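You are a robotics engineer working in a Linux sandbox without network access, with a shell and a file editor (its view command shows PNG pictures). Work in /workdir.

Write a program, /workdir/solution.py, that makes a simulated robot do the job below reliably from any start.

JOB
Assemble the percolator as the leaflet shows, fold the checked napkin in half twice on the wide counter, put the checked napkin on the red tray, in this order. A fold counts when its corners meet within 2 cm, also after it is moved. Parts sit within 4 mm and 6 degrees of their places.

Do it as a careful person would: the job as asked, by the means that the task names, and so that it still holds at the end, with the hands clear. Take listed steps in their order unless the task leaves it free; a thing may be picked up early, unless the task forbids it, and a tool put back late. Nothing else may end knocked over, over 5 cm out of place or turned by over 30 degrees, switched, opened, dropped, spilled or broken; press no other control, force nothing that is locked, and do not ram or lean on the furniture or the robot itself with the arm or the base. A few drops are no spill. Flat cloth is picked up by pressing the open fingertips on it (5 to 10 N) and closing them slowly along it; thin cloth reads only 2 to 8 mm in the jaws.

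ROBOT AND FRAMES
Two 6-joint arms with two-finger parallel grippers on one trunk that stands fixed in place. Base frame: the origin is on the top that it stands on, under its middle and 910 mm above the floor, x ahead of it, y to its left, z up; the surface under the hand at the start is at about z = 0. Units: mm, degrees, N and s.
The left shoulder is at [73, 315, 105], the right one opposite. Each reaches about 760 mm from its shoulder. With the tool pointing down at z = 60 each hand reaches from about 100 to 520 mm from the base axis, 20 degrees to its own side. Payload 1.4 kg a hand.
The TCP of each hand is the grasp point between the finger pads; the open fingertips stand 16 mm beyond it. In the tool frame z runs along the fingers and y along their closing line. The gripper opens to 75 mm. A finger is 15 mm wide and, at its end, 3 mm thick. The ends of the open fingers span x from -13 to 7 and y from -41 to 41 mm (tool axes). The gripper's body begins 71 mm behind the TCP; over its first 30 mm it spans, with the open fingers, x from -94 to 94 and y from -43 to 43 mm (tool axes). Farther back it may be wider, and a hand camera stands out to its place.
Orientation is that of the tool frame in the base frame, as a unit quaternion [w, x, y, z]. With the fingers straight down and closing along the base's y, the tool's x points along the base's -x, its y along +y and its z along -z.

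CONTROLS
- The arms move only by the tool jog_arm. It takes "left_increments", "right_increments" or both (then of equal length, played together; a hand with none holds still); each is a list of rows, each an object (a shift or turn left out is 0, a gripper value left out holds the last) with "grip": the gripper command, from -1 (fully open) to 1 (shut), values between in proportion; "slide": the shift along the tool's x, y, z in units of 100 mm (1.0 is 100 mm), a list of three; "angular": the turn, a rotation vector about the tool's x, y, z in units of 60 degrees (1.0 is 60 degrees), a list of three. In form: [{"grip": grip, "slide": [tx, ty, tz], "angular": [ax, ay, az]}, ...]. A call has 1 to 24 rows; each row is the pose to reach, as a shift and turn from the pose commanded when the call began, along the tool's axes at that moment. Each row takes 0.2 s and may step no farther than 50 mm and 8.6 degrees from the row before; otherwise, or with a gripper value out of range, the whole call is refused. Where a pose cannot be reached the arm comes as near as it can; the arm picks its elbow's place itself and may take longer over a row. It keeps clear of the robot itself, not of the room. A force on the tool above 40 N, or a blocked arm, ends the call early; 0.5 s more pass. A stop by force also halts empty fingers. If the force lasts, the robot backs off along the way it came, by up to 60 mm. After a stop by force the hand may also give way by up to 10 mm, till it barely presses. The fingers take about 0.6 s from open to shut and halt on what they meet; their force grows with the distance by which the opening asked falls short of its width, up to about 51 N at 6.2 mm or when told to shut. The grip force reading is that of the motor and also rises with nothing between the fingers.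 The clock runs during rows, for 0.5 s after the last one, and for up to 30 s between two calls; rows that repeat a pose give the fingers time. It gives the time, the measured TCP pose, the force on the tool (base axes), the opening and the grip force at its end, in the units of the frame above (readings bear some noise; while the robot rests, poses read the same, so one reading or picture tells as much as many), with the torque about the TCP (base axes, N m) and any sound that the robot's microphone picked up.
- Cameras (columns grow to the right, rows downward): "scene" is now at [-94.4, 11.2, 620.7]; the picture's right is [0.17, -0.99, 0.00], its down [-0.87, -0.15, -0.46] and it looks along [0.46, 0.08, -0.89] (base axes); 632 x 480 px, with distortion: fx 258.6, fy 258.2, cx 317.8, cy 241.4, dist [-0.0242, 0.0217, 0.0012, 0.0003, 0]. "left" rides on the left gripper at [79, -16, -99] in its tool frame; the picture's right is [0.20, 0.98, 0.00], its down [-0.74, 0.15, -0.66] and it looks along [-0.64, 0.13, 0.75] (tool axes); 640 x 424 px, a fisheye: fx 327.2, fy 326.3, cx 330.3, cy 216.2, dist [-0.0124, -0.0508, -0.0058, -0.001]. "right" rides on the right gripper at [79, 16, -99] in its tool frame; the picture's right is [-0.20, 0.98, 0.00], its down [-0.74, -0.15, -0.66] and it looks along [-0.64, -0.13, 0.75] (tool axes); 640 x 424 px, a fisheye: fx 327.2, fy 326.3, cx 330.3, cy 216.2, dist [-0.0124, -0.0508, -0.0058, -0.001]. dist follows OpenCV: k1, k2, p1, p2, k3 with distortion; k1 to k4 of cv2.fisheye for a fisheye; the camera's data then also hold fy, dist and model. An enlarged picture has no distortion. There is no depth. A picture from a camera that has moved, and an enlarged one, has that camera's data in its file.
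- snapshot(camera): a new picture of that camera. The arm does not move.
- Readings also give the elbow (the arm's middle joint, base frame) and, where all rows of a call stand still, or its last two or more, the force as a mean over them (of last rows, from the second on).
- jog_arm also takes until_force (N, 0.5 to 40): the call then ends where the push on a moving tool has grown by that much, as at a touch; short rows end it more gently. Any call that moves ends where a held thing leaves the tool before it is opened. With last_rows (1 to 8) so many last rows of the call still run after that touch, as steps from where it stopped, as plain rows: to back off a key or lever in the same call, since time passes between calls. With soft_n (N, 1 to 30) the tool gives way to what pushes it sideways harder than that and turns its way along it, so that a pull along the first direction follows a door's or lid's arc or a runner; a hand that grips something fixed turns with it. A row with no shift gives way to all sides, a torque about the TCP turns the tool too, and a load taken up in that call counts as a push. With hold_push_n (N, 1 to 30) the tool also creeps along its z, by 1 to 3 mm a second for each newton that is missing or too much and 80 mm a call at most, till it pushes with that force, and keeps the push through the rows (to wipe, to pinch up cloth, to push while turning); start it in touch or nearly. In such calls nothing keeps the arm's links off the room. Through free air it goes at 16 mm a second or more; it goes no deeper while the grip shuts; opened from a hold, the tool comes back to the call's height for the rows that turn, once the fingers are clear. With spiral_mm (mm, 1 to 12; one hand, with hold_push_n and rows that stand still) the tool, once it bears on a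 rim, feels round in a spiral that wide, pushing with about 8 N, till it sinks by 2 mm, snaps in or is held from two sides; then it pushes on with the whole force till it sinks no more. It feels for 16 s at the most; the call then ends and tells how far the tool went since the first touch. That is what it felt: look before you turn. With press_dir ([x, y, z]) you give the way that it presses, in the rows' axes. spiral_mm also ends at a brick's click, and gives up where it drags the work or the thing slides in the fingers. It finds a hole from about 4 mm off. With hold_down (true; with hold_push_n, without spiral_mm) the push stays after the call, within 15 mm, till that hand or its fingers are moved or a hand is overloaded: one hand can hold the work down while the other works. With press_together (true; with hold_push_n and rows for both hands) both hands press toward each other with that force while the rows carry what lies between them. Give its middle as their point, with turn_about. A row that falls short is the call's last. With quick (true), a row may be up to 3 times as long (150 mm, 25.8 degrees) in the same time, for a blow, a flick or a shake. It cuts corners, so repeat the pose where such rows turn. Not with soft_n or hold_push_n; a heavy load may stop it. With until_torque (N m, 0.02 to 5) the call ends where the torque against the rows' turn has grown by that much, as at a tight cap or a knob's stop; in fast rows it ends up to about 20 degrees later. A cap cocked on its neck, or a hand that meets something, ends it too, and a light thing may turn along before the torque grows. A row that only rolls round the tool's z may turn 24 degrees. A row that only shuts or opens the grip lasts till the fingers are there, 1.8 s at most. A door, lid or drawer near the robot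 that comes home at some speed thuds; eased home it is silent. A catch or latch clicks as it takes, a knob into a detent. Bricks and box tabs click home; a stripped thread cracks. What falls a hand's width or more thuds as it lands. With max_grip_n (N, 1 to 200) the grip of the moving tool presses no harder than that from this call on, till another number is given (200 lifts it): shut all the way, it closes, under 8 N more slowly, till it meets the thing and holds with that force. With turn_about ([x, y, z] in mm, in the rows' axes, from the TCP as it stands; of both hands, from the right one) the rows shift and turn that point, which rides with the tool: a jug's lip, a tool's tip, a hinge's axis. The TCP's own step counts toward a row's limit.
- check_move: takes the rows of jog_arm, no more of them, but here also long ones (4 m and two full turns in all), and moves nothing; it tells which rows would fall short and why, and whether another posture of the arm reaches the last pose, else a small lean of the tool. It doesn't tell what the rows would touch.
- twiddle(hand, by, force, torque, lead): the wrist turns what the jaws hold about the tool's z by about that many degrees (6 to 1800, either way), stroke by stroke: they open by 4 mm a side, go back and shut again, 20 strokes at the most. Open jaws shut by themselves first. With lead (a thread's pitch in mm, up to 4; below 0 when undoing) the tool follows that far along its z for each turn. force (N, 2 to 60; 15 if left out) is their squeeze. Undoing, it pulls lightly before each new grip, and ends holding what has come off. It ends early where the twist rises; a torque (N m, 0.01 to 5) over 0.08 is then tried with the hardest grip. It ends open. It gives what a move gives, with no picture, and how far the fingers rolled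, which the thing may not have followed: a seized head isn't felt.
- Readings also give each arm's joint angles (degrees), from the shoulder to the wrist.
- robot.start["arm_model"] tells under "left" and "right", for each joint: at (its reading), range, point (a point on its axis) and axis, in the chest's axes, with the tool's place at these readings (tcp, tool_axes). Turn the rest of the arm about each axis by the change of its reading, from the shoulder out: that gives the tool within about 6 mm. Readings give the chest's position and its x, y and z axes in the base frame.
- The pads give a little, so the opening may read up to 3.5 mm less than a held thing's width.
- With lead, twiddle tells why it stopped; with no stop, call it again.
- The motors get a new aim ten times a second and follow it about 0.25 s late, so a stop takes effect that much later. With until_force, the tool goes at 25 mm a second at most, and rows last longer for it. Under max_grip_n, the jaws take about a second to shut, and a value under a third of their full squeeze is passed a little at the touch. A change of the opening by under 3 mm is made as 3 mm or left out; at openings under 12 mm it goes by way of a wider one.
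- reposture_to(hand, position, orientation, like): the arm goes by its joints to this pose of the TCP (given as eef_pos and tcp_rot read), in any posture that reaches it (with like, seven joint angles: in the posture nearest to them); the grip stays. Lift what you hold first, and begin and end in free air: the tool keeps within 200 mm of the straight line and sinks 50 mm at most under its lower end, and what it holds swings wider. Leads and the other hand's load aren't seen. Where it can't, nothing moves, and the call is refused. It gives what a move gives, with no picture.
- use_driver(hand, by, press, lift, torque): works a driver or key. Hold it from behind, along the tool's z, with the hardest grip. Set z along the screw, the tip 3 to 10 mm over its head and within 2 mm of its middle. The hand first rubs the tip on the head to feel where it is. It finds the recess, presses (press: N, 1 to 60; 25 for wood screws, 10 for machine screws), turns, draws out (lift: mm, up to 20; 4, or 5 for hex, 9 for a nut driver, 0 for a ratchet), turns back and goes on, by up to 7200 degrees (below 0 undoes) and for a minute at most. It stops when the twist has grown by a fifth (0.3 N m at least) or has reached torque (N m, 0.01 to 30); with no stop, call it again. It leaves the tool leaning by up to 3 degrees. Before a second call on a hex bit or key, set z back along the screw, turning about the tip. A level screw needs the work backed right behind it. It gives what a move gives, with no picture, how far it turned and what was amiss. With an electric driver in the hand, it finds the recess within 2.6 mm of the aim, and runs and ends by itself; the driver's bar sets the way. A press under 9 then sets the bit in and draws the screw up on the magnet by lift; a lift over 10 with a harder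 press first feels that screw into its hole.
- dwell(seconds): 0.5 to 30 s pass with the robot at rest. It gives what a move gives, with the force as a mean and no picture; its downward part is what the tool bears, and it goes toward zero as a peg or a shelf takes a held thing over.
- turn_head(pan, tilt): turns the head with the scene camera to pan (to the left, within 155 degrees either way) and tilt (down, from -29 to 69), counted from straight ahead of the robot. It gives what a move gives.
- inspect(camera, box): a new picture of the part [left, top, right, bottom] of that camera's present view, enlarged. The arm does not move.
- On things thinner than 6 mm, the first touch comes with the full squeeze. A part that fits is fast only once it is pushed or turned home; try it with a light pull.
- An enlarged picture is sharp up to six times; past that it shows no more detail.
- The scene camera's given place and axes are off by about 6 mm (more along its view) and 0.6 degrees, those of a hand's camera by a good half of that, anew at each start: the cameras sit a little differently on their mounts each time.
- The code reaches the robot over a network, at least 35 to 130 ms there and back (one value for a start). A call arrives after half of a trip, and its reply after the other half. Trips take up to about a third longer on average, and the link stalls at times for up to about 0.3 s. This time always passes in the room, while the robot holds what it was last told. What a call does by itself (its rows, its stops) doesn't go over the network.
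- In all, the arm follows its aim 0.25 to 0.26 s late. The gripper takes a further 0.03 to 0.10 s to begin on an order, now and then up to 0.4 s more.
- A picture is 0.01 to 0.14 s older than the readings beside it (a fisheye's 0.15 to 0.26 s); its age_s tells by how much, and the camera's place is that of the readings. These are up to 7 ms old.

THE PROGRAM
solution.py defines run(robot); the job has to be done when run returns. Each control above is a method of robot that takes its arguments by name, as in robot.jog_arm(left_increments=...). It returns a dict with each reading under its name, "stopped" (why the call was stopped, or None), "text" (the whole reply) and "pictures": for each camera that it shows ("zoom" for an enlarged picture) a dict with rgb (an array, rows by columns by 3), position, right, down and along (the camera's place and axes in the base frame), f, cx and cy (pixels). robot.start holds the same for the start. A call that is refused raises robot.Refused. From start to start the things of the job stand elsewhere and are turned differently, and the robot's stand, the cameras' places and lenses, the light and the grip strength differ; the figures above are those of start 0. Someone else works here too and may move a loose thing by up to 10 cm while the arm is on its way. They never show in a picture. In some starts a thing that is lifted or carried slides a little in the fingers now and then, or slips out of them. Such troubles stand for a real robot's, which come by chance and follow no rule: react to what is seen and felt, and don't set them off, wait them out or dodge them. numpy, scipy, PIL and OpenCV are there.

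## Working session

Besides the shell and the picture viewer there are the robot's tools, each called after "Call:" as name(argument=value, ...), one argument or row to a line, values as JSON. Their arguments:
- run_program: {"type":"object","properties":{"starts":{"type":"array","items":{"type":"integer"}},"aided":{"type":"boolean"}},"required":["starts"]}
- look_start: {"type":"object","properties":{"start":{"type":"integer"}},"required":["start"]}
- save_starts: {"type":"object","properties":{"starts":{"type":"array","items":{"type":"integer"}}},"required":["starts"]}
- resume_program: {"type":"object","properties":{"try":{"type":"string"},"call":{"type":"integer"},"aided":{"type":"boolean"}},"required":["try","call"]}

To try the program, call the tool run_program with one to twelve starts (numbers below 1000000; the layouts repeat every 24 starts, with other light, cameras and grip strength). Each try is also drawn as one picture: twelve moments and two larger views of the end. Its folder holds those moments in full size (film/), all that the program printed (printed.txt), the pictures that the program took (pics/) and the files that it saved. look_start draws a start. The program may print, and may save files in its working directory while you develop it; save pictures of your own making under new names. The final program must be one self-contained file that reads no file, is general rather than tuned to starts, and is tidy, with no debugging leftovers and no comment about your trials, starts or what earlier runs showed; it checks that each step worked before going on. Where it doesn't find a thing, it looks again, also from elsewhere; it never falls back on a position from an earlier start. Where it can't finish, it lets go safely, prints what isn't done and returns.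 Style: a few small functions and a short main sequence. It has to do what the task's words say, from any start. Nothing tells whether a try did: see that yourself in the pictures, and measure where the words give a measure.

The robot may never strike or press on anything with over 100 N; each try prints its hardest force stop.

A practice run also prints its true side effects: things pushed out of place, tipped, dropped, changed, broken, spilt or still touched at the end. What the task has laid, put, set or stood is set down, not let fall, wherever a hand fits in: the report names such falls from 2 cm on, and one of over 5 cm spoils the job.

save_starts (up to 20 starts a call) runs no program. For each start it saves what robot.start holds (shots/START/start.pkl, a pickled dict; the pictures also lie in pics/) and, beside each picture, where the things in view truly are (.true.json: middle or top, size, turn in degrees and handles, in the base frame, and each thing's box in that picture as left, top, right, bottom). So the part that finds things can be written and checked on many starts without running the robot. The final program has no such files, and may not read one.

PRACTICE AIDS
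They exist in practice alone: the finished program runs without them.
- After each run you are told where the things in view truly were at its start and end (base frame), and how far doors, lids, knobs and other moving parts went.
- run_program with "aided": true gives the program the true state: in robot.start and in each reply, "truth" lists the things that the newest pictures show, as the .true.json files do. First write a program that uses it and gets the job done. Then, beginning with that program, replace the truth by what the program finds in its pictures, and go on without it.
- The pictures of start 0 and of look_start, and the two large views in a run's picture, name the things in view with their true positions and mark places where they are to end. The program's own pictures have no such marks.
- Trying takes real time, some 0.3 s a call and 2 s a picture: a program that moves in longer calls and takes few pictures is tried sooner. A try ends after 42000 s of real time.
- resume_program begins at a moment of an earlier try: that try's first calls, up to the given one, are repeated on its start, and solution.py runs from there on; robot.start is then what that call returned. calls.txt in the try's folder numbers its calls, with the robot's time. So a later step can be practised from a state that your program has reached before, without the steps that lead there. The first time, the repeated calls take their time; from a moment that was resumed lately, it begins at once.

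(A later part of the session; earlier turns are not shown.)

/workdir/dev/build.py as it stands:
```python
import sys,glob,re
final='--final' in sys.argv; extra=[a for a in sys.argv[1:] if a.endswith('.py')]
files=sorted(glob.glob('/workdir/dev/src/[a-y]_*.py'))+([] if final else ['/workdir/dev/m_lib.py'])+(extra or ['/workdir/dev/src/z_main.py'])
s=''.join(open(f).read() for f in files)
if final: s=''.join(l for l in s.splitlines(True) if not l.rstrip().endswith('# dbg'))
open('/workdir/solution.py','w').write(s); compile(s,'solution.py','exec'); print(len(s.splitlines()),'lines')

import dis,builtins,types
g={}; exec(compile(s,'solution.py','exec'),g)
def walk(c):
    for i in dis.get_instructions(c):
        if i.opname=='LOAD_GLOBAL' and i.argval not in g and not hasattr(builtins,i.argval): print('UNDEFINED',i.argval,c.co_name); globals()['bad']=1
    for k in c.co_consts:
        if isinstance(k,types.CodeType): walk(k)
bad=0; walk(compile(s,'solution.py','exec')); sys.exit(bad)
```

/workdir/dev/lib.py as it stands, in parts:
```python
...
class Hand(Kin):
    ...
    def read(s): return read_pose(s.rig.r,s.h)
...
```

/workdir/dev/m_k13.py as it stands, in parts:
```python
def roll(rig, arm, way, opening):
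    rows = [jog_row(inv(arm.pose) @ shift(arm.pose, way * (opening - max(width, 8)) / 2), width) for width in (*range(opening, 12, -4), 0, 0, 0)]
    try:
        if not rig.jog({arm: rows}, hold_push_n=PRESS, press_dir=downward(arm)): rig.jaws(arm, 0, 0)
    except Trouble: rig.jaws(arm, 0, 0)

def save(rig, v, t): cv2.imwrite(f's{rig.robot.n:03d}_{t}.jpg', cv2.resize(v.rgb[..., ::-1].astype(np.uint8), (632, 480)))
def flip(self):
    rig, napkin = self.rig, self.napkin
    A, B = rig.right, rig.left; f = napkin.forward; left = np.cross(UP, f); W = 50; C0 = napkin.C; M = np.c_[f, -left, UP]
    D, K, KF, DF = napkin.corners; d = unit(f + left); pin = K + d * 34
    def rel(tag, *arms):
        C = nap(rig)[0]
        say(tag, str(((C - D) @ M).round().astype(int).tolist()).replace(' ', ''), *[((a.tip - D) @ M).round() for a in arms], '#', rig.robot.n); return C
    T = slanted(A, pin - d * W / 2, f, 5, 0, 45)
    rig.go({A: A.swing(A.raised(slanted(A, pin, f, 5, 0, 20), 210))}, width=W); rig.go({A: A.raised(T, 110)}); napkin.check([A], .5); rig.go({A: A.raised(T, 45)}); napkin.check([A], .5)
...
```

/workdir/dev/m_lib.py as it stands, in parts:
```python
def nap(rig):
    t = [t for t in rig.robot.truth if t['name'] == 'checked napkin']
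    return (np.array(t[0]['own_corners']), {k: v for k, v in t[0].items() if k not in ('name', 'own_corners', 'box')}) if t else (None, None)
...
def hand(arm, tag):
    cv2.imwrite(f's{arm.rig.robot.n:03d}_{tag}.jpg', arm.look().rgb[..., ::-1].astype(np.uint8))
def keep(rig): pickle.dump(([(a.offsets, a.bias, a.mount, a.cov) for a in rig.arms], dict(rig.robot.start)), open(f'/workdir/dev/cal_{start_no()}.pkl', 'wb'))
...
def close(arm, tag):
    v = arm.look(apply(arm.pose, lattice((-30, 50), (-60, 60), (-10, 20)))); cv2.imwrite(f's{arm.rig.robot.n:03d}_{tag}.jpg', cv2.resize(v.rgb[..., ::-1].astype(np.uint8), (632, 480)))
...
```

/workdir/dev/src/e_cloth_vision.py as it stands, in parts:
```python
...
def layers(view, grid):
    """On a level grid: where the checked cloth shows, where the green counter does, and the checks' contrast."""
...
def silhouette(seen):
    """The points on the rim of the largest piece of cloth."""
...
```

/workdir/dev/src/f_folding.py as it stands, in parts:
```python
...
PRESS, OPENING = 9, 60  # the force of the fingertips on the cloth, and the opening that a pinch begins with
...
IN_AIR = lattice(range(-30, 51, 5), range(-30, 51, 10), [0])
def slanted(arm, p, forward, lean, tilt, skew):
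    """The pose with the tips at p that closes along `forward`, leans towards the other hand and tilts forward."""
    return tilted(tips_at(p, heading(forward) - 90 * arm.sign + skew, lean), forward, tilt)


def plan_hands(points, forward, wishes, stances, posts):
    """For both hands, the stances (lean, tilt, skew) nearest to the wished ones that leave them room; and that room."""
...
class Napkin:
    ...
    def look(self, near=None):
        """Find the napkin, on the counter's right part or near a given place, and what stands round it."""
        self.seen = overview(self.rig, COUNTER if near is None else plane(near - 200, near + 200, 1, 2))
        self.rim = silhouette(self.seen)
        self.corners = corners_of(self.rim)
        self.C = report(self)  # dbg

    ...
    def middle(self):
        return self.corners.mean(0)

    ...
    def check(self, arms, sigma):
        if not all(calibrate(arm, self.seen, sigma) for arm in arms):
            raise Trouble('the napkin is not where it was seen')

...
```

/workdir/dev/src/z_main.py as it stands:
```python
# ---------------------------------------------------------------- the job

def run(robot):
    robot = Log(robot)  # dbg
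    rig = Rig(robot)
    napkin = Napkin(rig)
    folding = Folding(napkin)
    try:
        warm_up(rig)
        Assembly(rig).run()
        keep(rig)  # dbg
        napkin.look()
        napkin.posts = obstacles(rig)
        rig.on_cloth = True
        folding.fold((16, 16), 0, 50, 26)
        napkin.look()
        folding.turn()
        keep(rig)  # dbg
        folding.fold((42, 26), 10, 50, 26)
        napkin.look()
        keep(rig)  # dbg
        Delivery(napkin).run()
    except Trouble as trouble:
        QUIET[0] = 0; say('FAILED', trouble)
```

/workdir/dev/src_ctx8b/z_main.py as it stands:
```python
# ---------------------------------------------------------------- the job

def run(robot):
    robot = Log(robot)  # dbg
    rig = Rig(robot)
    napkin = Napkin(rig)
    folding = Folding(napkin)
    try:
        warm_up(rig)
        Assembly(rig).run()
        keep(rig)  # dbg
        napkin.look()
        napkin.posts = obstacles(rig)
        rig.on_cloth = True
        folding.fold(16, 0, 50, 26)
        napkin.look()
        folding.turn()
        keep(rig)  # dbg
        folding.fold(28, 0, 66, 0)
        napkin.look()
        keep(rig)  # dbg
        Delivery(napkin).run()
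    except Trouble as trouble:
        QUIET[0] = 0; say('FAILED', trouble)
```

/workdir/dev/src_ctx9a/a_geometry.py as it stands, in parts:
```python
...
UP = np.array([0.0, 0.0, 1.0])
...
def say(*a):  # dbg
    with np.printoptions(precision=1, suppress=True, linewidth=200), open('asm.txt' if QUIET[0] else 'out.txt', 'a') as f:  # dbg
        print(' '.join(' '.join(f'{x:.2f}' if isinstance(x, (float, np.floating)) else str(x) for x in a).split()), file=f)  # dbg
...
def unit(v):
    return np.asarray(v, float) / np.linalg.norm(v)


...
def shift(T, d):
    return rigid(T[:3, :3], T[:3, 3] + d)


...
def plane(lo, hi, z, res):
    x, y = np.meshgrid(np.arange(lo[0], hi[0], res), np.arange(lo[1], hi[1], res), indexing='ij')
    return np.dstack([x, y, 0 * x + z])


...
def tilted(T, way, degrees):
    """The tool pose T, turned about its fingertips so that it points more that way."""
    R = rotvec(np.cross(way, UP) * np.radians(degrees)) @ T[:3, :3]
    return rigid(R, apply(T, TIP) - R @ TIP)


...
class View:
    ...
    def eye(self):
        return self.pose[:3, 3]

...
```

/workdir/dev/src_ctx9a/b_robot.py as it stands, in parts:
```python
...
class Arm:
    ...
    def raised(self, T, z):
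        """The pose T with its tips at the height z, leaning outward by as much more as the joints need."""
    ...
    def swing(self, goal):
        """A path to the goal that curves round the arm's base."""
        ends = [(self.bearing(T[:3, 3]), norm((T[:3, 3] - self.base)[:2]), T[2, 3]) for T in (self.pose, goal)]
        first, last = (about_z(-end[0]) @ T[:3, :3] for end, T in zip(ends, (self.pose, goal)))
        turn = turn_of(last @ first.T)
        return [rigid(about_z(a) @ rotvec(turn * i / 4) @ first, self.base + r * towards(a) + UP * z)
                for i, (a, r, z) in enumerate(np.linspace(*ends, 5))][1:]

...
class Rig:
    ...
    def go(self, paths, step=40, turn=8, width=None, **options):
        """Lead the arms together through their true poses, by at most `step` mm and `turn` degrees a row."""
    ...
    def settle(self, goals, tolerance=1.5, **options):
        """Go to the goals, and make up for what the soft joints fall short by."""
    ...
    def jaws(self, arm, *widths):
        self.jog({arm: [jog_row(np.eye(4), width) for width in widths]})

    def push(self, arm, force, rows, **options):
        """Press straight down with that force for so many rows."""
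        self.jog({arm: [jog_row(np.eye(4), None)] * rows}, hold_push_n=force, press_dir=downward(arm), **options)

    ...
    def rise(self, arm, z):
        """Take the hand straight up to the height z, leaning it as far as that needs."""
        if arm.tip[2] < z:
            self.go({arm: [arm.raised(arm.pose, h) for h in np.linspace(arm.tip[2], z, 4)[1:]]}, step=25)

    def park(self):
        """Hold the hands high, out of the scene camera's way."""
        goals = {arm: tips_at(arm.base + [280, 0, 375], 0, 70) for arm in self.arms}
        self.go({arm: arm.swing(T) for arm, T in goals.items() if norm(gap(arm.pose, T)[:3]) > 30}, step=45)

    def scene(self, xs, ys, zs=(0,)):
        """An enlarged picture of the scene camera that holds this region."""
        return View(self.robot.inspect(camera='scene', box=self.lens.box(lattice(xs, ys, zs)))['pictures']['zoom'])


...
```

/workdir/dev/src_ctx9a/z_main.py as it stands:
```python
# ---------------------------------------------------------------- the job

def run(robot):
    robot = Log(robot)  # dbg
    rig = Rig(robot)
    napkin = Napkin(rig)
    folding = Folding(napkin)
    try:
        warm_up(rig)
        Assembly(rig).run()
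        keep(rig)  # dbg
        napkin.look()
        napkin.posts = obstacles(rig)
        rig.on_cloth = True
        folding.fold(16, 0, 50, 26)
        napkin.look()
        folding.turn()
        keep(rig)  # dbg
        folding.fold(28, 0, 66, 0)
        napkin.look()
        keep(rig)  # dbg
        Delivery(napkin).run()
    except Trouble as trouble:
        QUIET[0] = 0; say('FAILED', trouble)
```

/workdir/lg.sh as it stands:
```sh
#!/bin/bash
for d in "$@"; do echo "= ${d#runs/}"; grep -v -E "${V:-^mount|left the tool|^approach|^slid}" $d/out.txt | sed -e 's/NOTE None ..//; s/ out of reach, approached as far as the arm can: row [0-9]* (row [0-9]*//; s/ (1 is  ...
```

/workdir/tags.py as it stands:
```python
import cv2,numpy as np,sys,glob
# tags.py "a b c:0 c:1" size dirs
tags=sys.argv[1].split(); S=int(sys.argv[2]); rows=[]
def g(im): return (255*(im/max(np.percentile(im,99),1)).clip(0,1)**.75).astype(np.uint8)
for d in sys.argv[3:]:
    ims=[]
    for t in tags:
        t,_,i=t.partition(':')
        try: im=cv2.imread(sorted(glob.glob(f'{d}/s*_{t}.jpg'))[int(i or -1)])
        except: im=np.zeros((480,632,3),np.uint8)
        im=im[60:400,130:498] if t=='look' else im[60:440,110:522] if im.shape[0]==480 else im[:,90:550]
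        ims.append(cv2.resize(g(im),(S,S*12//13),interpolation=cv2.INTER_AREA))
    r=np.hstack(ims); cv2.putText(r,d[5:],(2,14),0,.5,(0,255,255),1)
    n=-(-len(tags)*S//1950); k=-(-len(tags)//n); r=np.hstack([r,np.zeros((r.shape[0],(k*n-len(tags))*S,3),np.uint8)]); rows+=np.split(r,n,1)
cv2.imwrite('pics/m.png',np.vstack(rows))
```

Call:
run_program(
  starts=[99,101,113,125],
  aided=true,
)

```text
start 99: the program ran to its end; ended at 180 s after 119 calls; force stops 0; side effects: none; picture: runs/083_start99/film.png
truly, at the start (base frame, mm): percolator middle [441.0, 120.0, 58.0], turned -131.0 degrees; pump stem middle [281.0, 349.0, 56.0], turned -178.0 degrees; coffee strainer middle [407.0, 349.0, 22.0], turned -178.0 degrees; spreader disc middle [402.0, 480.0, 10.0], turned -178.0 degrees; percolator lid middle [278.0, 467.0, 24.0], turned -178.0 degrees; checked napkin middle [392.0, -166.0, 0.0], its own corners [[164.0, -63.0, 1.0], [288.0, -384.0, 1.0], [609.0, -266.0, 1.0], [486.0, 54.0, 1.0]], 100% lying open; wide counter top [400.0, 70.0, 0.0], turned -90.0 degrees; red tray top [339.0, 412.0, 4.0], turned -178.0 degrees; red tray middle [339.0, 412.0, 6.0], turned -178.0 degrees; microwave door middle [481.0, -493.0, 144.0], turned to 0.0 degrees (shut 0.0, open 100.0); microwave time dial middle [236.0, -468.0, 149.0], turned to 0.0 degrees (shut 0.0, open 330.0); microwave stop button middle [258.0, -477.0, 47.0], slid to -0.0 (shut 0.0, open 2.0); microwave start button middle [214.0, -477.0, 47.0], slid to -0.0 (shut 0.0, open 2.0); orange t-shirt middle [195.0, 794.0, 2.0], its own corners (two of the hem, then the upper outer ends) [[362.0, 1025.0, 2.0], [29.0, 1025.0, 2.0], [-57.0, 679.0, 3.0], [447.0, 679.0, 3.0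]], the middle of its top edge [195.0, 591.0, 2.0], 100% lying open; microwave turntable middle [472.0, -663.0, 49.0], turned to 0.0 degrees (shut 0.0, open 90.0)
truly, at the end (base frame, mm): percolator middle [441.0, 120.0, 58.0], turned -131.0 degrees; pump stem middle [281.0, 349.0, 56.0], turned -178.0 degrees; coffee strainer middle [407.0, 349.0, 22.0], turned -178.0 degrees; spreader disc middle [402.0, 480.0, 10.0], turned -178.0 degrees; percolator lid middle [278.0, 467.0, 24.0], turned -178.0 degrees; checked napkin middle [340.0, -204.0, 6.0], its own corners [[412.0, -135.0, 26.0], [406.0, -115.0, 1.0], [410.0, -121.0, 2.0], [449.0, -173.0, 1.0]], 26% lying open; wide counter top [400.0, 70.0, 0.0], turned -90.0 degrees; red tray top [339.0, 412.0, 4.0], turned -178.0 degrees; microwave time dial middle [236.0, -468.0, 149.0], turned to 0.0 degrees (shut 0.0, open 330.0); microwave door middle [481.0, -493.0, 144.0], turned to 0.0 degrees (shut 0.0, open 100.0); microwave stop button middle [258.0, -477.0, 47.0], slid to -0.0 (shut 0.0, open 2.0); microwave start button middle [214.0, -477.0, 47.0], slid to -0.0 (shut 0.0, open 2.0); red tray middle [339.0, 412.0, 6.0], turned -178.0 degrees; glass dish middle [425.0, -678.0, 296.0], turned 180.0 degrees
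truly, parts that move: microwave door turns from 0 (shut) to 100 (open) degrees: 0 at the start, 0 to 0 on the way, 0 at the end; microwave time dial turns from 0 (shut) to 330 (open) degrees: 0 at the start, 0 to 0 on the way, 0 at the end; microwave stop button slides from 0 (shut) to 2 (open) mm: -0 at the start, -0 to -0 on the way, -0 at the end; microwave start button slides from 0 (shut) to 2 (open) mm: -0 at the start, -0 to -0 on the way, -0 at the end; microwave turntable turns from 0 (shut) to 90 (open) degrees: 0 at the start, 0 to 0 on the way, 0 at the end; toaster cancel button slides from 0 (shut) to 2 (open) mm: -0 at the start, -0 to -0 on the way, -0 at the end; toaster browning dial turns from 0 (shut) to 250 (open) degrees: 100 at the start, 100 to 100 on the way, 100 at the end; toaster lever slides from 0 (shut) to 76 (open) mm: -0 at the start, -0 to -0 on the way, -0 at the end

start 101: the program ran to its end; ended at 191 s after 119 calls; force stops 0; side effects: none; picture: runs/083_start101/film.png
truly, at the start (base frame, mm): percolator middle [386.0, 98.0, 58.0], turned -168.0 degrees; pump stem middle [278.0, 461.0, 56.0], turned 86.0 degrees; coil spring middle [329.0, 393.0, 12.0], turned 86.0 degrees; coffee strainer middle [263.0, 336.0, 22.0], turned 86.0 degrees; spreader disc middle [394.0, 326.0, 10.0], turned 86.0 degrees; percolator lid middle [395.0, 450.0, 24.0], turned 86.0 degrees; checked napkin middle [353.0, -197.0, 0.0], its own corners [[136.0, -73.0, 1.0], [228.0, -403.0, 1.0], [560.0, -318.0, 1.0], [468.0, 12.0, 1.0]], 100% lying open; red tray top [333.0, 397.0, 4.0], turned 86.0 degrees; red tray middle [333.0, 397.0, 6.0], turned 86.0 degrees; microwave door middle [481.0, -493.0, 144.0], turned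 to 0.0 degrees (shut 0.0, open 100.0); microwave time dial middle [236.0, -468.0, 149.0], turned to 0.0 degrees (shut 0.0, open 330.0); microwave stop button middle [258.0, -477.0, 47.0], slid to -0.0 (shut 0.0, open 2.0); orange t-shirt middle [195.0, 794.0, 2.0], its own corners (two of the hem, then the upper outer ends) [[362.0, 1025.0, 2.0], [29.0, 1025.0, 2.0], [-57.0, 679.0, 3.0], [447.0, 679.0, 3.0]], the middle of its top edge [195.0, 591.0, 2.0], 100% lying open; microwave start button middle [214.0, -477.0, 47.0], slid to -0.0 (shut 0.0, open 2.0); microwave turntable middle [472.0, -663.0, 49.0], turned to 0.0 degrees (shut 0.0, open 90.0); splint basket middle [630.0, 680.0, 43.0], turned -180.0 degrees
truly, at the end (base frame, mm): percolator middle [386.0, 98.0, 58.0], turned -168.0 degrees; pump stem middle [278.0, 461.0, 56.0], turned 86.0 degrees; coil spring middle [329.0, 393.0, 12.0], turned 86.0 degrees; coffee strainer middle [263.0, 336.0, 22.0], turned 86.0 degrees; spreader disc middle [394.0, 326.0, 10.0], turned 86.0 degrees; percolator lid middle [395.0, 450.0, 24.0], turned 86.0 degrees; checked napkin middle [351.0, -194.0, 6.0], its own corners [[433.0, -109.0, 1.0], [400.0, -103.0, 1.0], [402.0, -106.0, 2.0], [441.0, -128.0, 1.0]], 26% lying open; red tray top [333.0, 397.0, 4.0], turned 86.0 degrees; microwave time dial middle [236.0, -468.0, 149.0], turned to 0.0 degrees (shut 0.0, open 330.0); microwave door middle [481.0, -493.0, 144.0], turned to 0.0 degrees (shut 0.0, open 100.0); microwave stop button middle [258.0, -477.0, 47.0], slid to -0.0 (shut 0.0, open 2.0); microwave start button middle [214.0, -477.0, 47.0], slid to -0.0 (shut 0.0, open 2.0); red tray middle [333.0, 397.0, 6.0], turned 86.0 degrees; glass dish middle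 [425.0, -678.0, 296.0], turned 180.0 degrees
truly, parts that move: microwave door turns from 0 (shut) to 100 (open) degrees: 0 at the start, 0 to 0 on the way, 0 at the end; microwave time dial turns from 0 (shut) to 330 (open) degrees: 0 at the start, 0 to 0 on the way, 0 at the end; microwave stop button slides from 0 (shut) to 2 (open) mm: -0 at the start, -0 to -0 on the way, -0 at the end; microwave start button slides from 0 (shut) to 2 (open) mm: -0 at the start, -0 to -0 on the way, -0 at the end; microwave turntable turns from 0 (shut) to 90 (open) degrees: 0 at the start, 0 to 0 on the way, 0 at the end; toaster cancel button slides from 0 (shut) to 2 (open) mm: -0 at the start, -0 to -0 on the way, -0 at the end; toaster browning dial turns from 0 (shut) to 250 (open) degrees: 100 at the start, 100 to 100 on the way, 100 at the end

start 113: the program ran to its end; ended at 202 s after 139 calls; force stops 0; side effects: none; picture: runs/083_start113/film.png
truly, at the start (base frame, mm): percolator middle [354.0, 130.0, 58.0], turned -171.0 degrees; pump stem middle [406.0, 272.0, 56.0], turned -91.0 degrees; coil spring middle [351.0, 337.0, 12.0], turned -91.0 degrees; coffee strainer middle [414.0, 398.0, 22.0], turned -91.0 degrees; spreader disc middle [282.0, 400.0, 10.0], turned -91.0 degrees; percolator lid middle [288.0, 276.0, 24.0], turned -91.0 degrees; checked napkin middle [415.0, -180.0, 0.0], its own corners [[209.0, -39.0, 1.0], [275.0, -375.0, 1.0], [612.0, -316.0, 1.0], [545.0, 21.0, 1.0]], 100% lying open; wide counter top [400.0, 70.0, 0.0], turned -90.0 degrees; red tray top [347.0, 333.0, 4.0], turned -91.0 degrees; red tray middle [347.0, 333.0, 6.0], turned -91.0 degrees; microwave door middle [481.0, -493.0, 144.0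], turned to 0.0 degrees (shut 0.0, open 100.0); microwave time dial middle [236.0, -468.0, 149.0], turned to 0.0 degrees (shut 0.0, open 330.0); microwave stop button middle [258.0, -477.0, 47.0], slid to -0.0 (shut 0.0, open 2.0); microwave start button middle [214.0, -477.0, 47.0], slid to -0.0 (shut 0.0, open 2.0); percolator leaflet middle [708.0, 161.0, 133.0], turned -84.0 degrees; microwave turntable middle [472.0, -663.0, 49.0], turned to 0.0 degrees (shut 0.0, open 90.0)
truly, at the end (base frame, mm): percolator middle [354.0, 130.0, 58.0], turned -171.0 degrees; pump stem middle [406.0, 272.0, 56.0], turned -91.0 degrees; coil spring middle [351.0, 337.0, 12.0], turned -91.0 degrees; coffee strainer middle [414.0, 398.0, 22.0], turned -91.0 degrees; spreader disc middle [282.0, 400.0, 10.0], turned -91.0 degrees; percolator lid middle [288.0, 276.0, 24.0], turned -91.0 degrees; checked napkin middle [351.0, -170.0, 7.0], its own corners [[425.0, -104.0, 15.0], [397.0, -75.0, 1.0], [405.0, -78.0, 2.0], [434.0, -103.0, 1.0]], 26% lying open; wide counter top [400.0, 70.0, 0.0], turned -90.0 degrees; red tray top [347.0, 333.0, 4.0], turned -91.0 degrees; microwave time dial middle [236.0, -468.0, 149.0], turned to 0.0 degrees (shut 0.0, open 330.0); microwave door middle [481.0, -493.0, 144.0], turned to 0.0 degrees (shut 0.0, open 100.0); microwave stop button middle [258.0, -477.0, 47.0], slid to -0.0 (shut 0.0, open 2.0); red tray middle [347.0, 333.0, 6.0], turned -91.0 degrees; microwave start button middle [214.0, -477.0, 47.0], slid to -0.0 (shut 0.0, open 2.0); glass dish middle [425.0, -678.0, 296.0], turned 180.0 degrees
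truly, parts that move: microwave door turns from 0 (shut) to 100 (open) degrees: 0 at the start, 0 to 0 on the way, 0 at the end; microwave time dial turns from 0 (shut) to 330 (open) degrees: 0 at the start, 0 to 0 on the way, 0 at the end; microwave stop button slides from 0 (shut) to 2 (open) mm: -0 at the start, -0 to -0 on the way, -0 at the end; microwave start button slides from 0 (shut) to 2 (open) mm: -0 at the start, -0 to -0 on the way, -0 at the end; microwave turntable turns from 0 (shut) to 90 (open) degrees: 0 at the start, 0 to 0 on the way, 0 at the end; toaster cancel button slides from 0 (shut) to 2 (open) mm: -0 at the start, -0 to -0 on the way, -0 at the end; toaster browning dial turns from 0 (shut) to 250 (open) degrees: 100 at the start, 100 to 100 on the way, 100 at the end

start 125: the program ran to its end; ended at 176 s after 118 calls; force stops 0; side effects: none; picture: runs/083_start125/film.png
truly, at the start (base frame, mm): percolator middle [386.0, 98.0, 58.0], turned -168.0 degrees; pump stem middle [278.0, 461.0, 56.0], turned 86.0 degrees; coil spring middle [329.0, 393.0, 12.0], turned 86.0 degrees; coffee strainer middle [263.0, 336.0, 22.0], turned 86.0 degrees; spreader disc middle [394.0, 326.0, 10.0], turned 86.0 degrees; percolator lid middle [395.0, 450.0, 24.0], turned 86.0 degrees; checked napkin middle [353.0, -197.0, 0.0], its own corners [[136.0, -73.0, 1.0], [228.0, -403.0, 1.0], [560.0, -318.0, 1.0], [468.0, 12.0, 1.0]], 100% lying open; wide counter top [400.0, 70.0, 0.0], turned -90.0 degrees; red tray top [333.0, 397.0, 4.0], turned 86.0 degrees; red tray middle [333.0, 397.0, 6.0], turned 86.0 degrees; microwave door middle [481.0, -493.0, 144.0], turned to 0.0 degrees (shut 0.0, open 100.0); microwave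 time dial middle [236.0, -468.0, 149.0], turned to 0.0 degrees (shut 0.0, open 330.0); microwave stop button middle [258.0, -477.0, 47.0], slid to -0.0 (shut 0.0, open 2.0); orange t-shirt middle [195.0, 794.0, 2.0], its own corners (two of the hem, then the upper outer ends) [[362.0, 1025.0, 2.0], [29.0, 1025.0, 2.0], [-57.0, 679.0, 3.0], [447.0, 679.0, 3.0]], the middle of its top edge [195.0, 591.0, 2.0], 100% lying open; microwave start button middle [214.0, -477.0, 47.0], slid to -0.0 (shut 0.0, open 2.0); microwave turntable middle [472.0, -663.0, 49.0], turned to 0.0 degrees (shut 0.0, open 90.0)
truly, at the end (base frame, mm): percolator middle [386.0, 98.0, 58.0], turned -168.0 degrees; pump stem middle [278.0, 461.0, 56.0], turned 86.0 degrees; coil spring middle [329.0, 393.0, 12.0], turned 86.0 degrees; coffee strainer middle [263.0, 336.0, 22.0], turned 86.0 degrees; spreader disc middle [394.0, 326.0, 10.0], turned 86.0 degrees; percolator lid middle [395.0, 450.0, 24.0], turned 86.0 degrees; checked napkin middle [338.0, -203.0, 7.0], its own corners [[399.0, -124.0, 4.0], [386.0, -98.0, 1.0], [389.0, -100.0, 2.0], [392.0, -126.0, 3.0]], 26% lying open; red tray top [333.0, 397.0, 4.0], turned 86.0 degrees; microwave time dial middle [236.0, -468.0, 149.0], turned to 0.0 degrees (shut 0.0, open 330.0); microwave door middle [481.0, -493.0, 144.0], turned to 0.0 degrees (shut 0.0, open 100.0); red tray middle [333.0, 397.0, 6.0], turned 86.0 degrees; microwave stop button middle [258.0, -477.0, 47.0], slid to -0.0 (shut 0.0, open 2.0); microwave start button middle [214.0, -477.0, 47.0], slid to -0.0 (shut 0.0, open 2.0); glass dish middle [425.0, -678.0, 296.0], turned 180.0 degrees
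truly, parts that move: microwave door turns from 0 (shut) to 100 (open) degrees: 0 at the start, 0 to 0 on the way, 0 at the end; microwave time dial turns from 0 (shut) to 330 (open) degrees: 0 at the start, 0 to 0 on the way, 0 at the end; microwave stop button slides from 0 (shut) to 2 (open) mm: -0 at the start, -0 to -0 on the way, -0 at the end; microwave start button slides from 0 (shut) to 2 (open) mm: -0 at the start, -0 to -0 on the way, -0 at the end; microwave turntable turns from 0 (shut) to 90 (open) degrees: 0 at the start, 0 to 0 on the way, 0 at the end; toaster cancel button slides from 0 (shut) to 2 (open) mm: -0 at the start, -0 to -0 on the way, -0 at the end; toaster browning dial turns from 0 (shut) to 250 (open) degrees: 100 at the start, 100 to 100 on the way, 100 at the end
```

```bash
cd /workdir && ./lg.sh runs/083*; python3 tags.py "a s c:1 d g look" 312 runs/083*
```

```text
= 083_start101
look [ 348. -184.] 15 [340. 341.] gaps z 3 # 13
look [ 347. -183.] 4 [167. 341.] gaps 9 9 [[-6,-7],[-6,-8]] z 17 # 47
turn 92.13 [73.2 -2.3 0. ]
look [ 418. -189.] -1 [337. 169.] gaps 9 8 [[6,-5],[8,-5]] z 17 # 80
turn 1.11 [1.8 4.2 0. ]
right hand: joint 6 at its end; short by 5.0 mm and 1.0 degrees)']
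A 2.20 # 93
60,95 [[6,6,42],[337,13,1],[339,17,2],[15,26,56]] # 101
B 2.00
held [[10,19,44],[333,11,1],[335,14,2],[14,40,51]] [ 82. 103. 93.] [31. 37. 37.] # 111
up [[14,0,246],[155,2,1],[158,4,2],[11,23,250]] [ 38. 141. 235.] [ 26. 22. 234.] # 113
down [[130,-7,35],[157,1,1],[160,3,2],[128,16,39]] [136. 132. 22.] [132. 11. 17.] # 115
look [ 361. -189.] 10 [150. 167.] gaps 34 31 21 4 48 45 [[14,0],[-17,12],[-16,8],[19,-20]] z 37 # 119
= 083_start113
look [ 414. -177.] 11 [350. 350.] gaps z 3 # 13
look [ 343. -162.] 1 [174. 354.] gaps 9 9 [[-6,-7],[-5,-8]] z 16 # 63
turn 95.03 [ 77.2 -18.8 0. ]
look [ 424. -179.] -1 [345. 175.] gaps 9 8 [[6,-5],[8,-4]] z 17 # 94
turn 1.06 [-3.8 -2.1 0. ]
A 2.10 # 108
60,95 [[4,0,37],[337,3,1],[342,7,2],[11,8,41]] # 117
72,108 [[10,-6,48],[337,3,1],[342,7,2],[18,2,52]] # 120
B 1.80
held [[10,10,48],[326,-3,1],[334,2,2],[14,19,48]] [ 89. 97. 108.] [34. 18. 37.] # 131
up [[6,16,249],[152,-16,1],[161,-13,2],[8,26,247]] [ 39. 149. 235.] [ 26. 22. 234.] # 133
down [[142,-5,40],[150,-17,1],[158,-14,2],[142,5,36]] [142. 128. 21.] [143. 1. 18.] # 135
look [ 356. -175.] 12 [149. 173.] gaps 43 35 17 9 46 38 [[7,-16],[-15,19],[-7,14],[16,-17]] z 53 # 139
= 083_start125
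look [ 357. -207.] 15 [350. 350.] gaps z 3 # 13
look [ 349. -208.] 4 [169. 347.] gaps 11 5 [[-4,-3],[-10,-3]] z 17 # 48
turn 92.44 [70.8 -2.5 0. ]
look [ 421. -210.] -2 [340. 172.] gaps 11 5 [[4,-3],[4,-10]] z 17 # 80
turn 1.52 [-1.3 -0. 0. ]
right hand: joint 6 at its end; short by 3.0 mm and 1.0 degrees)']
A 3.40 # 93
60,95 [[1,-11,61],[327,-14,1],[329,-12,2],[9,0,67]] # 101
B 1.70
held [[3,-7,61],[320,-17,1],[322,-14,2],[8,5,64]] [ 83. 104. 95.] [26. 15. 51.] # 110
up [[5,1,247],[147,-19,1],[150,-17,2],[5,15,248]] [ 41. 143. 234.] [ 25. 22. 234.] # 112
down [[126,-1,39],[142,-26,1],[145,-24,1],[126,12,39]] [141. 142. 20.] [138. 15. 17.] # 114
look [ 357. -220.] 23 [147. 170.] gaps 29 26 7 4 29 26 [[2,-14],[0,15],[2,12],[-5,-13]] z 42 # 118
= 083_start99
look [ 400. -165.] 20 [346. 345.] gaps z 3 # 13
look [ 342. -184.] 2 [166. 343.] gaps 10 12 [[-9,-8],[-4,-9]] z 17 # 53
turn 94.16 [77.6 -6.3 0. ]
look [ 422. -191.] -2 [343. 168.] gaps 9 12 [[7,-10],[8,-5]] z 17 # 81
turn 2.25 [-1.6 0.7 0. ]
A 2.30 # 91
60,95 [[-6,-4,36],[327,-3,1],[331,3,1],[1,10,45]] # 99
72,108 [[-1,-9,47],[327,-3,1],[331,3,1],[6,4,57]] # 102
B 1.50
held [[-3,10,46],[323,-5,1],[328,1,1],[2,26,50]] [ 90. 92. 108.] [23. 20. 41.] # 111
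up [[5,14,239],[163,6,1],[168,11,1],[5,31,240]] [ 39. 142. 232.] [ 27. 22. 231.] # 113
down [[145,20,29],[168,9,1],[173,15,2],[145,37,33]] [160. 151. 21.] [156. 32. 21.] # 115
look [ 355. -209.] -1 [159. 158.] gaps 33 28 59 7 72 65 [[-7,1],[-14,21],[-10,15],[31,-36]] z 34 # 119
```

View /workdir/pics/m.png

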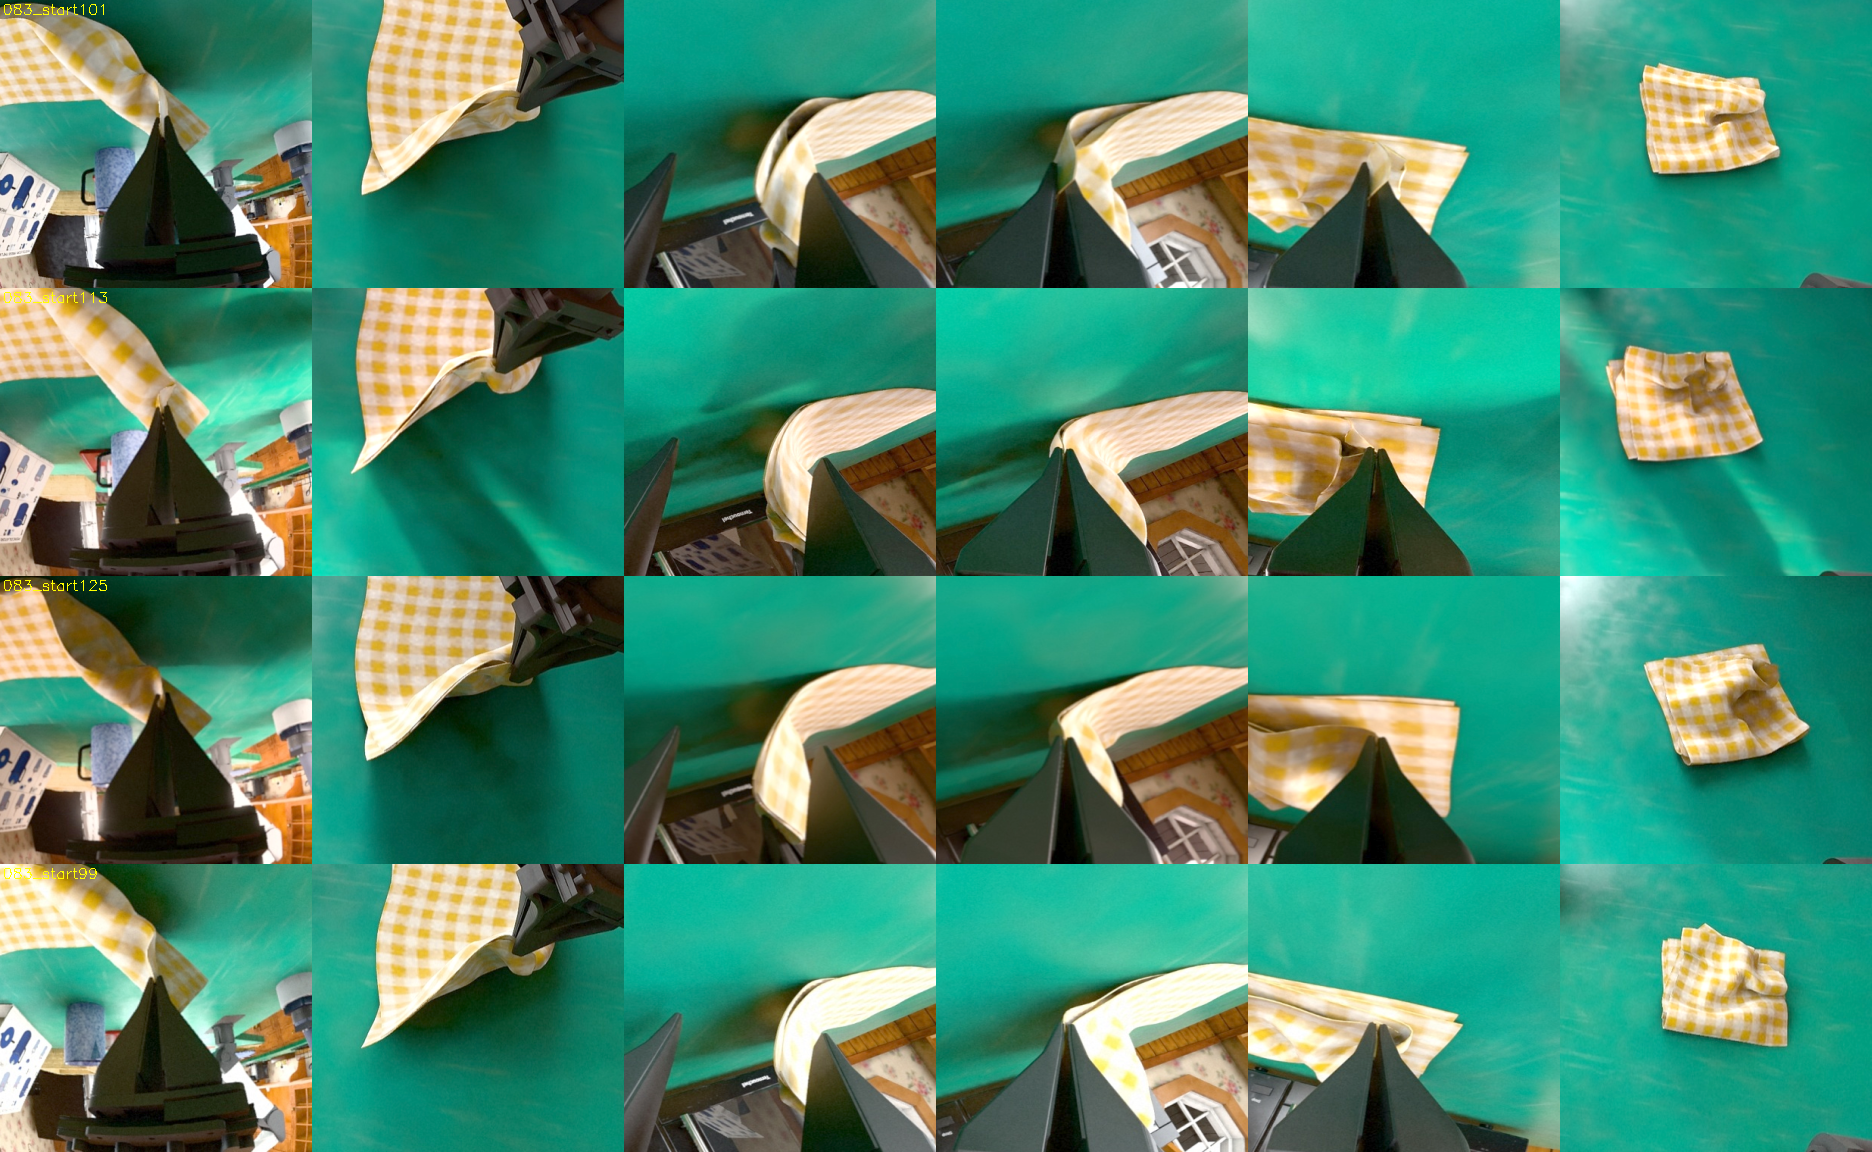

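```bash
cd /workdir; python3 tags.py "b e" 230 runs/083* && python3 -c "
import cv2,numpy as np
m=cv2.imread('pics/m.png'); cv2.imwrite('pics/m.png',np.hstack(np.split(m,4)))"
```

```text
(no output)
```

View /workdir/pics/m.png

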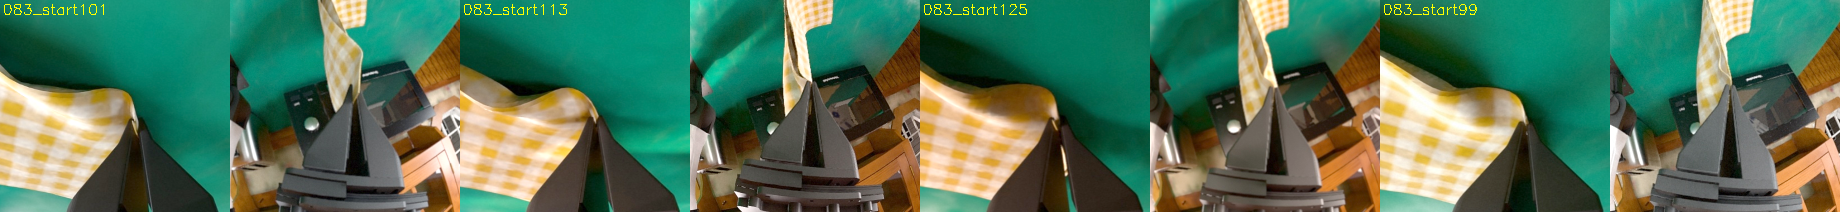

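```bash
cd /workdir && python3 - <<'E'
s=open('dev/m_k13.py').read()
head=s[:s.index('def flip')]; tail=s[s.index('def run'):]
open('dev/m_k14.py','w').write(head+'''
def outermost(rim, way):
    reach = rim @ way
    return rim[reach > reach.max() - 2].mean(0) + 2 * way
def flip(self):
    rig, napkin = self.rig, self.napkin
    A, B = rig.right, rig.left; f = napkin.forward; left = np.cross(UP, f); W = 45; C0 = napkin.C; M = np.c_[f, -left, UP]
    D, K, KF, DF = napkin.corners; d = unit(f + left); pin = K + d * PIN
    def rel(tag, *pts):
        C = nap(rig)[0]
        say(tag, str(((C - C0[0]) @ M).round().astype(int).tolist()).replace(' ', ''), *[((p - D) @ M).round().astype(int) for p in pts], '#', rig.robot.n); return C
    SB = (15, 30, 40)
    T = slanted(B, D + M @ [35, 20, 45], f, *SB)
    rig.go({B: B.swing(B.raised(T, 220))}, width=60)
    for z in (120, 45): rig.go({B: B.raised(T, z)}); napkin.check([B], .5)
    rig.rise(B, 200); rig.park()
    T = tilted(slanted(A, pin - d * W / 2, f, 5, 0, 40), d, -4)
    rig.go({A: A.swing(A.raised(slanted(A, pin, f, 5, 0, 20), 210))}, width=W); rig.go({A: A.raised(T, 100)}); napkin.check([A], .5); rig.go({A: A.raised(T, 45)}); napkin.check([A], .5)
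    rig.settle({A: shift(T, UP * 20)}, step=25); rig.push(A, PRESS, 10, hold_down=True); close(A, 'b')
    roll(rig, A, d, W); say('A', A.width, (A.tip - pin) @ M, '#', rig.robot.n); close(A, 'b')
    rig.go({A: shift(A.pose, UP * 40 + d * 8)}, step=10)
    rig.go({A: slanted(A, pin + d * 25 + UP * 65, f, 30, 0, 20)}, step=10)
    for more in range(0, 60, 12):
        rig.settle({A: slanted(A, pin + d * (55 + more * .8) + UP * (95 + more), f, 30, 0, 20)}, 4, step=10)
        grid = plane(napkin.middle - 260, napkin.middle + 260, 1, 1); view = rig.scene(napkin.middle[0] + [-200, 200], napkin.middle[1] + [-100, 120])
        rim = silhouette(layers(view, grid)); tip, far = outermost(rim, unit(left - f)), outermost(rim, d)
        ray = tip + np.arange(100)[:, None] * (view.eye - tip) / view.eye[2]
        corner = ray[np.argmin(np.abs((far - ray) @ f - (DF - D) @ f + 4 + 0.24 * ray[:, 2]))]
        rel('lift', corner)
        if corner[2] > 42: break
    save(rig, view, 's'); keep(rig)
    T = slanted(B, corner + M @ [25, 17, -11], f, *SB); back = shift(T, -T[:3, 2] * 60)
    rig.go({B: B.swing(B.raised(back, 200))}, width=60); rig.settle({B: back}, step=25)
    rig.settle({B: T}, step=10); close(B, 'c'); rig.jaws(B, 45, 30, 15, 0, 0); close(B, 'd'); rel(f'held {B.width}', B.tip)
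    pins = {A: pin - left * 6, B: D + f * 24 - left * 22}
    def through(origin, steps):
        poses = []
        for x, z, t in steps:
            points = {a: origin[a] + f * x + UP * z for a in rig.arms}
            st, room = plan_hands(points, f, {A: (35, t, 0), B: (20, t, 0)}, IN_AIR, napkin.posts)
            if room < 8: say('tight', *st.values(), room)
            poses.append({a: slanted(a, points[a], f, *st[a]) for a in points})
        rig.go({a: [P[a] for P in poses] for a in pins}, step=12); rig.settle(poses[-1])
    through(pins, [(30, 100, 20), (10, 160, 20), (0, 235, 30)]); hand(B, 'e'); rel('up', B.tip)
    save(rig, rig.scene((200, 480), napkin.middle[1] + [-110, 110], (0, 250)), 'u')
    through(pins, [(45, 160, 10), (75, 90, 0)])
    view = B.look(); near = D + f * 155
    far = outermost(silhouette(layers(view, plane(near - 100, near + 100, 1, 1))), d); rel('far', far); keep(rig)
    move = far - f * 27 - left * 20 - pins[B]
    through({a: p + move for a, p in pins.items()}, [(-25, 60, 0), (-6, 25, -10), (0, 14, -10)]); close(B, 'g'); rel('down', B.tip)
    rig.go({a: shift(a.pose, f * 25) for a in rig.arms}, step=6, width=50); close(B, 'g'); rel('open')
    rig.go({a: [shift(a.pose, f * 12), shift(a.pose, f * 15 + UP * 40), a.raised(a.pose, 170)] for a in rig.arms}, step=12)
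    napkin.look()
PIN = 30
'''+tail)
s=open('dev/m_k14.py').read().replace("napkin.middle[0] + [-200, 200], napkin.middle[1] + [-100, 120]","napkin.middle[0] + np.array([-200, 200]), napkin.middle[1] + np.array([-100, 120])").replace("napkin.middle[1] + [-110, 110]","napkin.middle[1] + np.array([-110, 110])")
open('dev/m_k14.py','w').write(s)
E
python3 dev/build.py dev/m_k14.py
```

```text
1456 lines
```

Call:
resume_program(
  try="083_start101",
  call=80,
  aided=true,
)

```text
start 101: the program ran to its end; ended at 209 s after 55 calls; force stops 0; side effects: none; picture: runs/084_start101/film.png
truly, at the start (base frame, mm): percolator middle [386.0, 98.0, 58.0], turned -168.0 degrees; pump stem middle [278.0, 461.0, 56.0], turned 86.0 degrees; coil spring middle [329.0, 393.0, 12.0], turned 86.0 degrees; coffee strainer middle [263.0, 336.0, 22.0], turned 86.0 degrees; spreader disc middle [394.0, 326.0, 10.0], turned 86.0 degrees; percolator lid middle [395.0, 450.0, 24.0], turned 86.0 degrees; checked napkin middle [353.0, -197.0, 0.0], its own corners [[136.0, -73.0, 1.0], [228.0, -403.0, 1.0], [560.0, -318.0, 1.0], [468.0, 12.0, 1.0]], 100% lying open; red tray top [333.0, 397.0, 4.0], turned 86.0 degrees; red tray middle [333.0, 397.0, 6.0], turned 86.0 degrees; microwave door middle [481.0, -493.0, 144.0], turned to 0.0 degrees (shut 0.0, open 100.0); microwave time dial middle [236.0, -468.0, 149.0], turned to 0.0 degrees (shut 0.0, open 330.0); microwave stop button middle [258.0, -477.0, 47.0], slid to -0.0 (shut 0.0, open 2.0); orange t-shirt middle [195.0, 794.0, 2.0], its own corners (two of the hem, then the upper outer ends) [[362.0, 1025.0, 2.0], [29.0, 1025.0, 2.0], [-57.0, 679.0, 3.0], [447.0, 679.0, 3.0]], the middle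 of its top edge [195.0, 591.0, 2.0], 100% lying open; microwave start button middle [214.0, -477.0, 47.0], slid to -0.0 (shut 0.0, open 2.0); microwave turntable middle [472.0, -663.0, 49.0], turned to 0.0 degrees (shut 0.0, open 90.0); splint basket middle [630.0, 680.0, 43.0], turned -180.0 degrees
truly, at the end (base frame, mm): percolator middle [386.0, 98.0, 58.0], turned -168.0 degrees; pump stem middle [278.0, 461.0, 56.0], turned 86.0 degrees; coil spring middle [329.0, 393.0, 12.0], turned 86.0 degrees; coffee strainer middle [263.0, 336.0, 22.0], turned 86.0 degrees; spreader disc middle [394.0, 326.0, 10.0], turned 86.0 degrees; percolator lid middle [395.0, 450.0, 24.0], turned 86.0 degrees; checked napkin middle [345.0, -177.0, 7.0], its own corners [[405.0, -82.0, 1.0], [361.0, -74.0, 1.0], [365.0, -76.0, 2.0], [414.0, -96.0, 1.0]], 27% lying open; red tray top [333.0, 397.0, 4.0], turned 86.0 degrees; microwave time dial middle [236.0, -468.0, 149.0], turned to 0.0 degrees (shut 0.0, open 330.0); microwave door middle [481.0, -493.0, 144.0], turned to 0.0 degrees (shut 0.0, open 100.0); microwave stop button middle [258.0, -477.0, 47.0], slid to -0.0 (shut 0.0, open 2.0); microwave start button middle [214.0, -477.0, 47.0], slid to -0.0 (shut 0.0, open 2.0); glass dish middle [425.0, -678.0, 296.0], turned 180.0 degrees; red tray middle [333.0, 397.0, 6.0], turned 86.0 degrees
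truly, parts that move: microwave door turns from 0 (shut) to 100 (open) degrees: 0 at the start, 0 to 0 on the way, 0 at the end; microwave time dial turns from 0 (shut) to 330 (open) degrees: 0 at the start, 0 to 0 on the way, 0 at the end; microwave stop button slides from 0 (shut) to 2 (open) mm: -0 at the start, -0 to -0 on the way, -0 at the end; microwave start button slides from 0 (shut) to 2 (open) mm: -0 at the start, -0 to -0 on the way, -0 at the end; microwave turntable turns from 0 (shut) to 90 (open) degrees: 0 at the start, 0 to 0 on the way, 0 at the end; toaster cancel button slides from 0 (shut) to 2 (open) mm: -0 at the start, -0 to -0 on the way, -0 at the end; toaster browning dial turns from 0 (shut) to 250 (open) degrees: 100 at the start, 100 to 100 on the way, 100 at the end
```

```bash
cd /workdir && ./lg.sh runs/084*; python3 tags.py "b:0 b:1 s c d e u g:0 g:1 look" 380 runs/084*
```

```text
= 084_start101
A 2.10 [3.6 7.4 2.4] # 21
lift [[-7,10,41],[326,4,0],[328,7,1],[1,24,49]] [-3 10 34] # 26
lift [[-4,9,48],[326,4,0],[328,7,1],[5,21,57]] [-3 8 44] # 28
left hand: the arm would meet the other arm; short by 16.0 mm and 2.0 degrees)']
held 1.8 [[-2,10,49],[326,4,0],[328,7,1],[6,22,58]] [22 24 30] # 37
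up [[12,1,256],[122,-39,0],[126,-38,1],[8,14,263]] [ 24 21 235] # 40
far [[100,3,115],[122,-39,0],[125,-37,0],[101,16,122]] [127 -29 0] # 46
down [[103,-24,43],[122,-39,0],[125,-37,1],[104,-10,48]] [99 -9 13] # 50
open [[122,-25,27],[117,-40,0],[121,-38,1],[137,-15,30]] # 52
look [ 355. -168.] 10 [171. 164.] gaps 45 40 17 5 57 53 [[18,-3],[-24,12],[-20,9],[25,-18]] z 40 # 55
```

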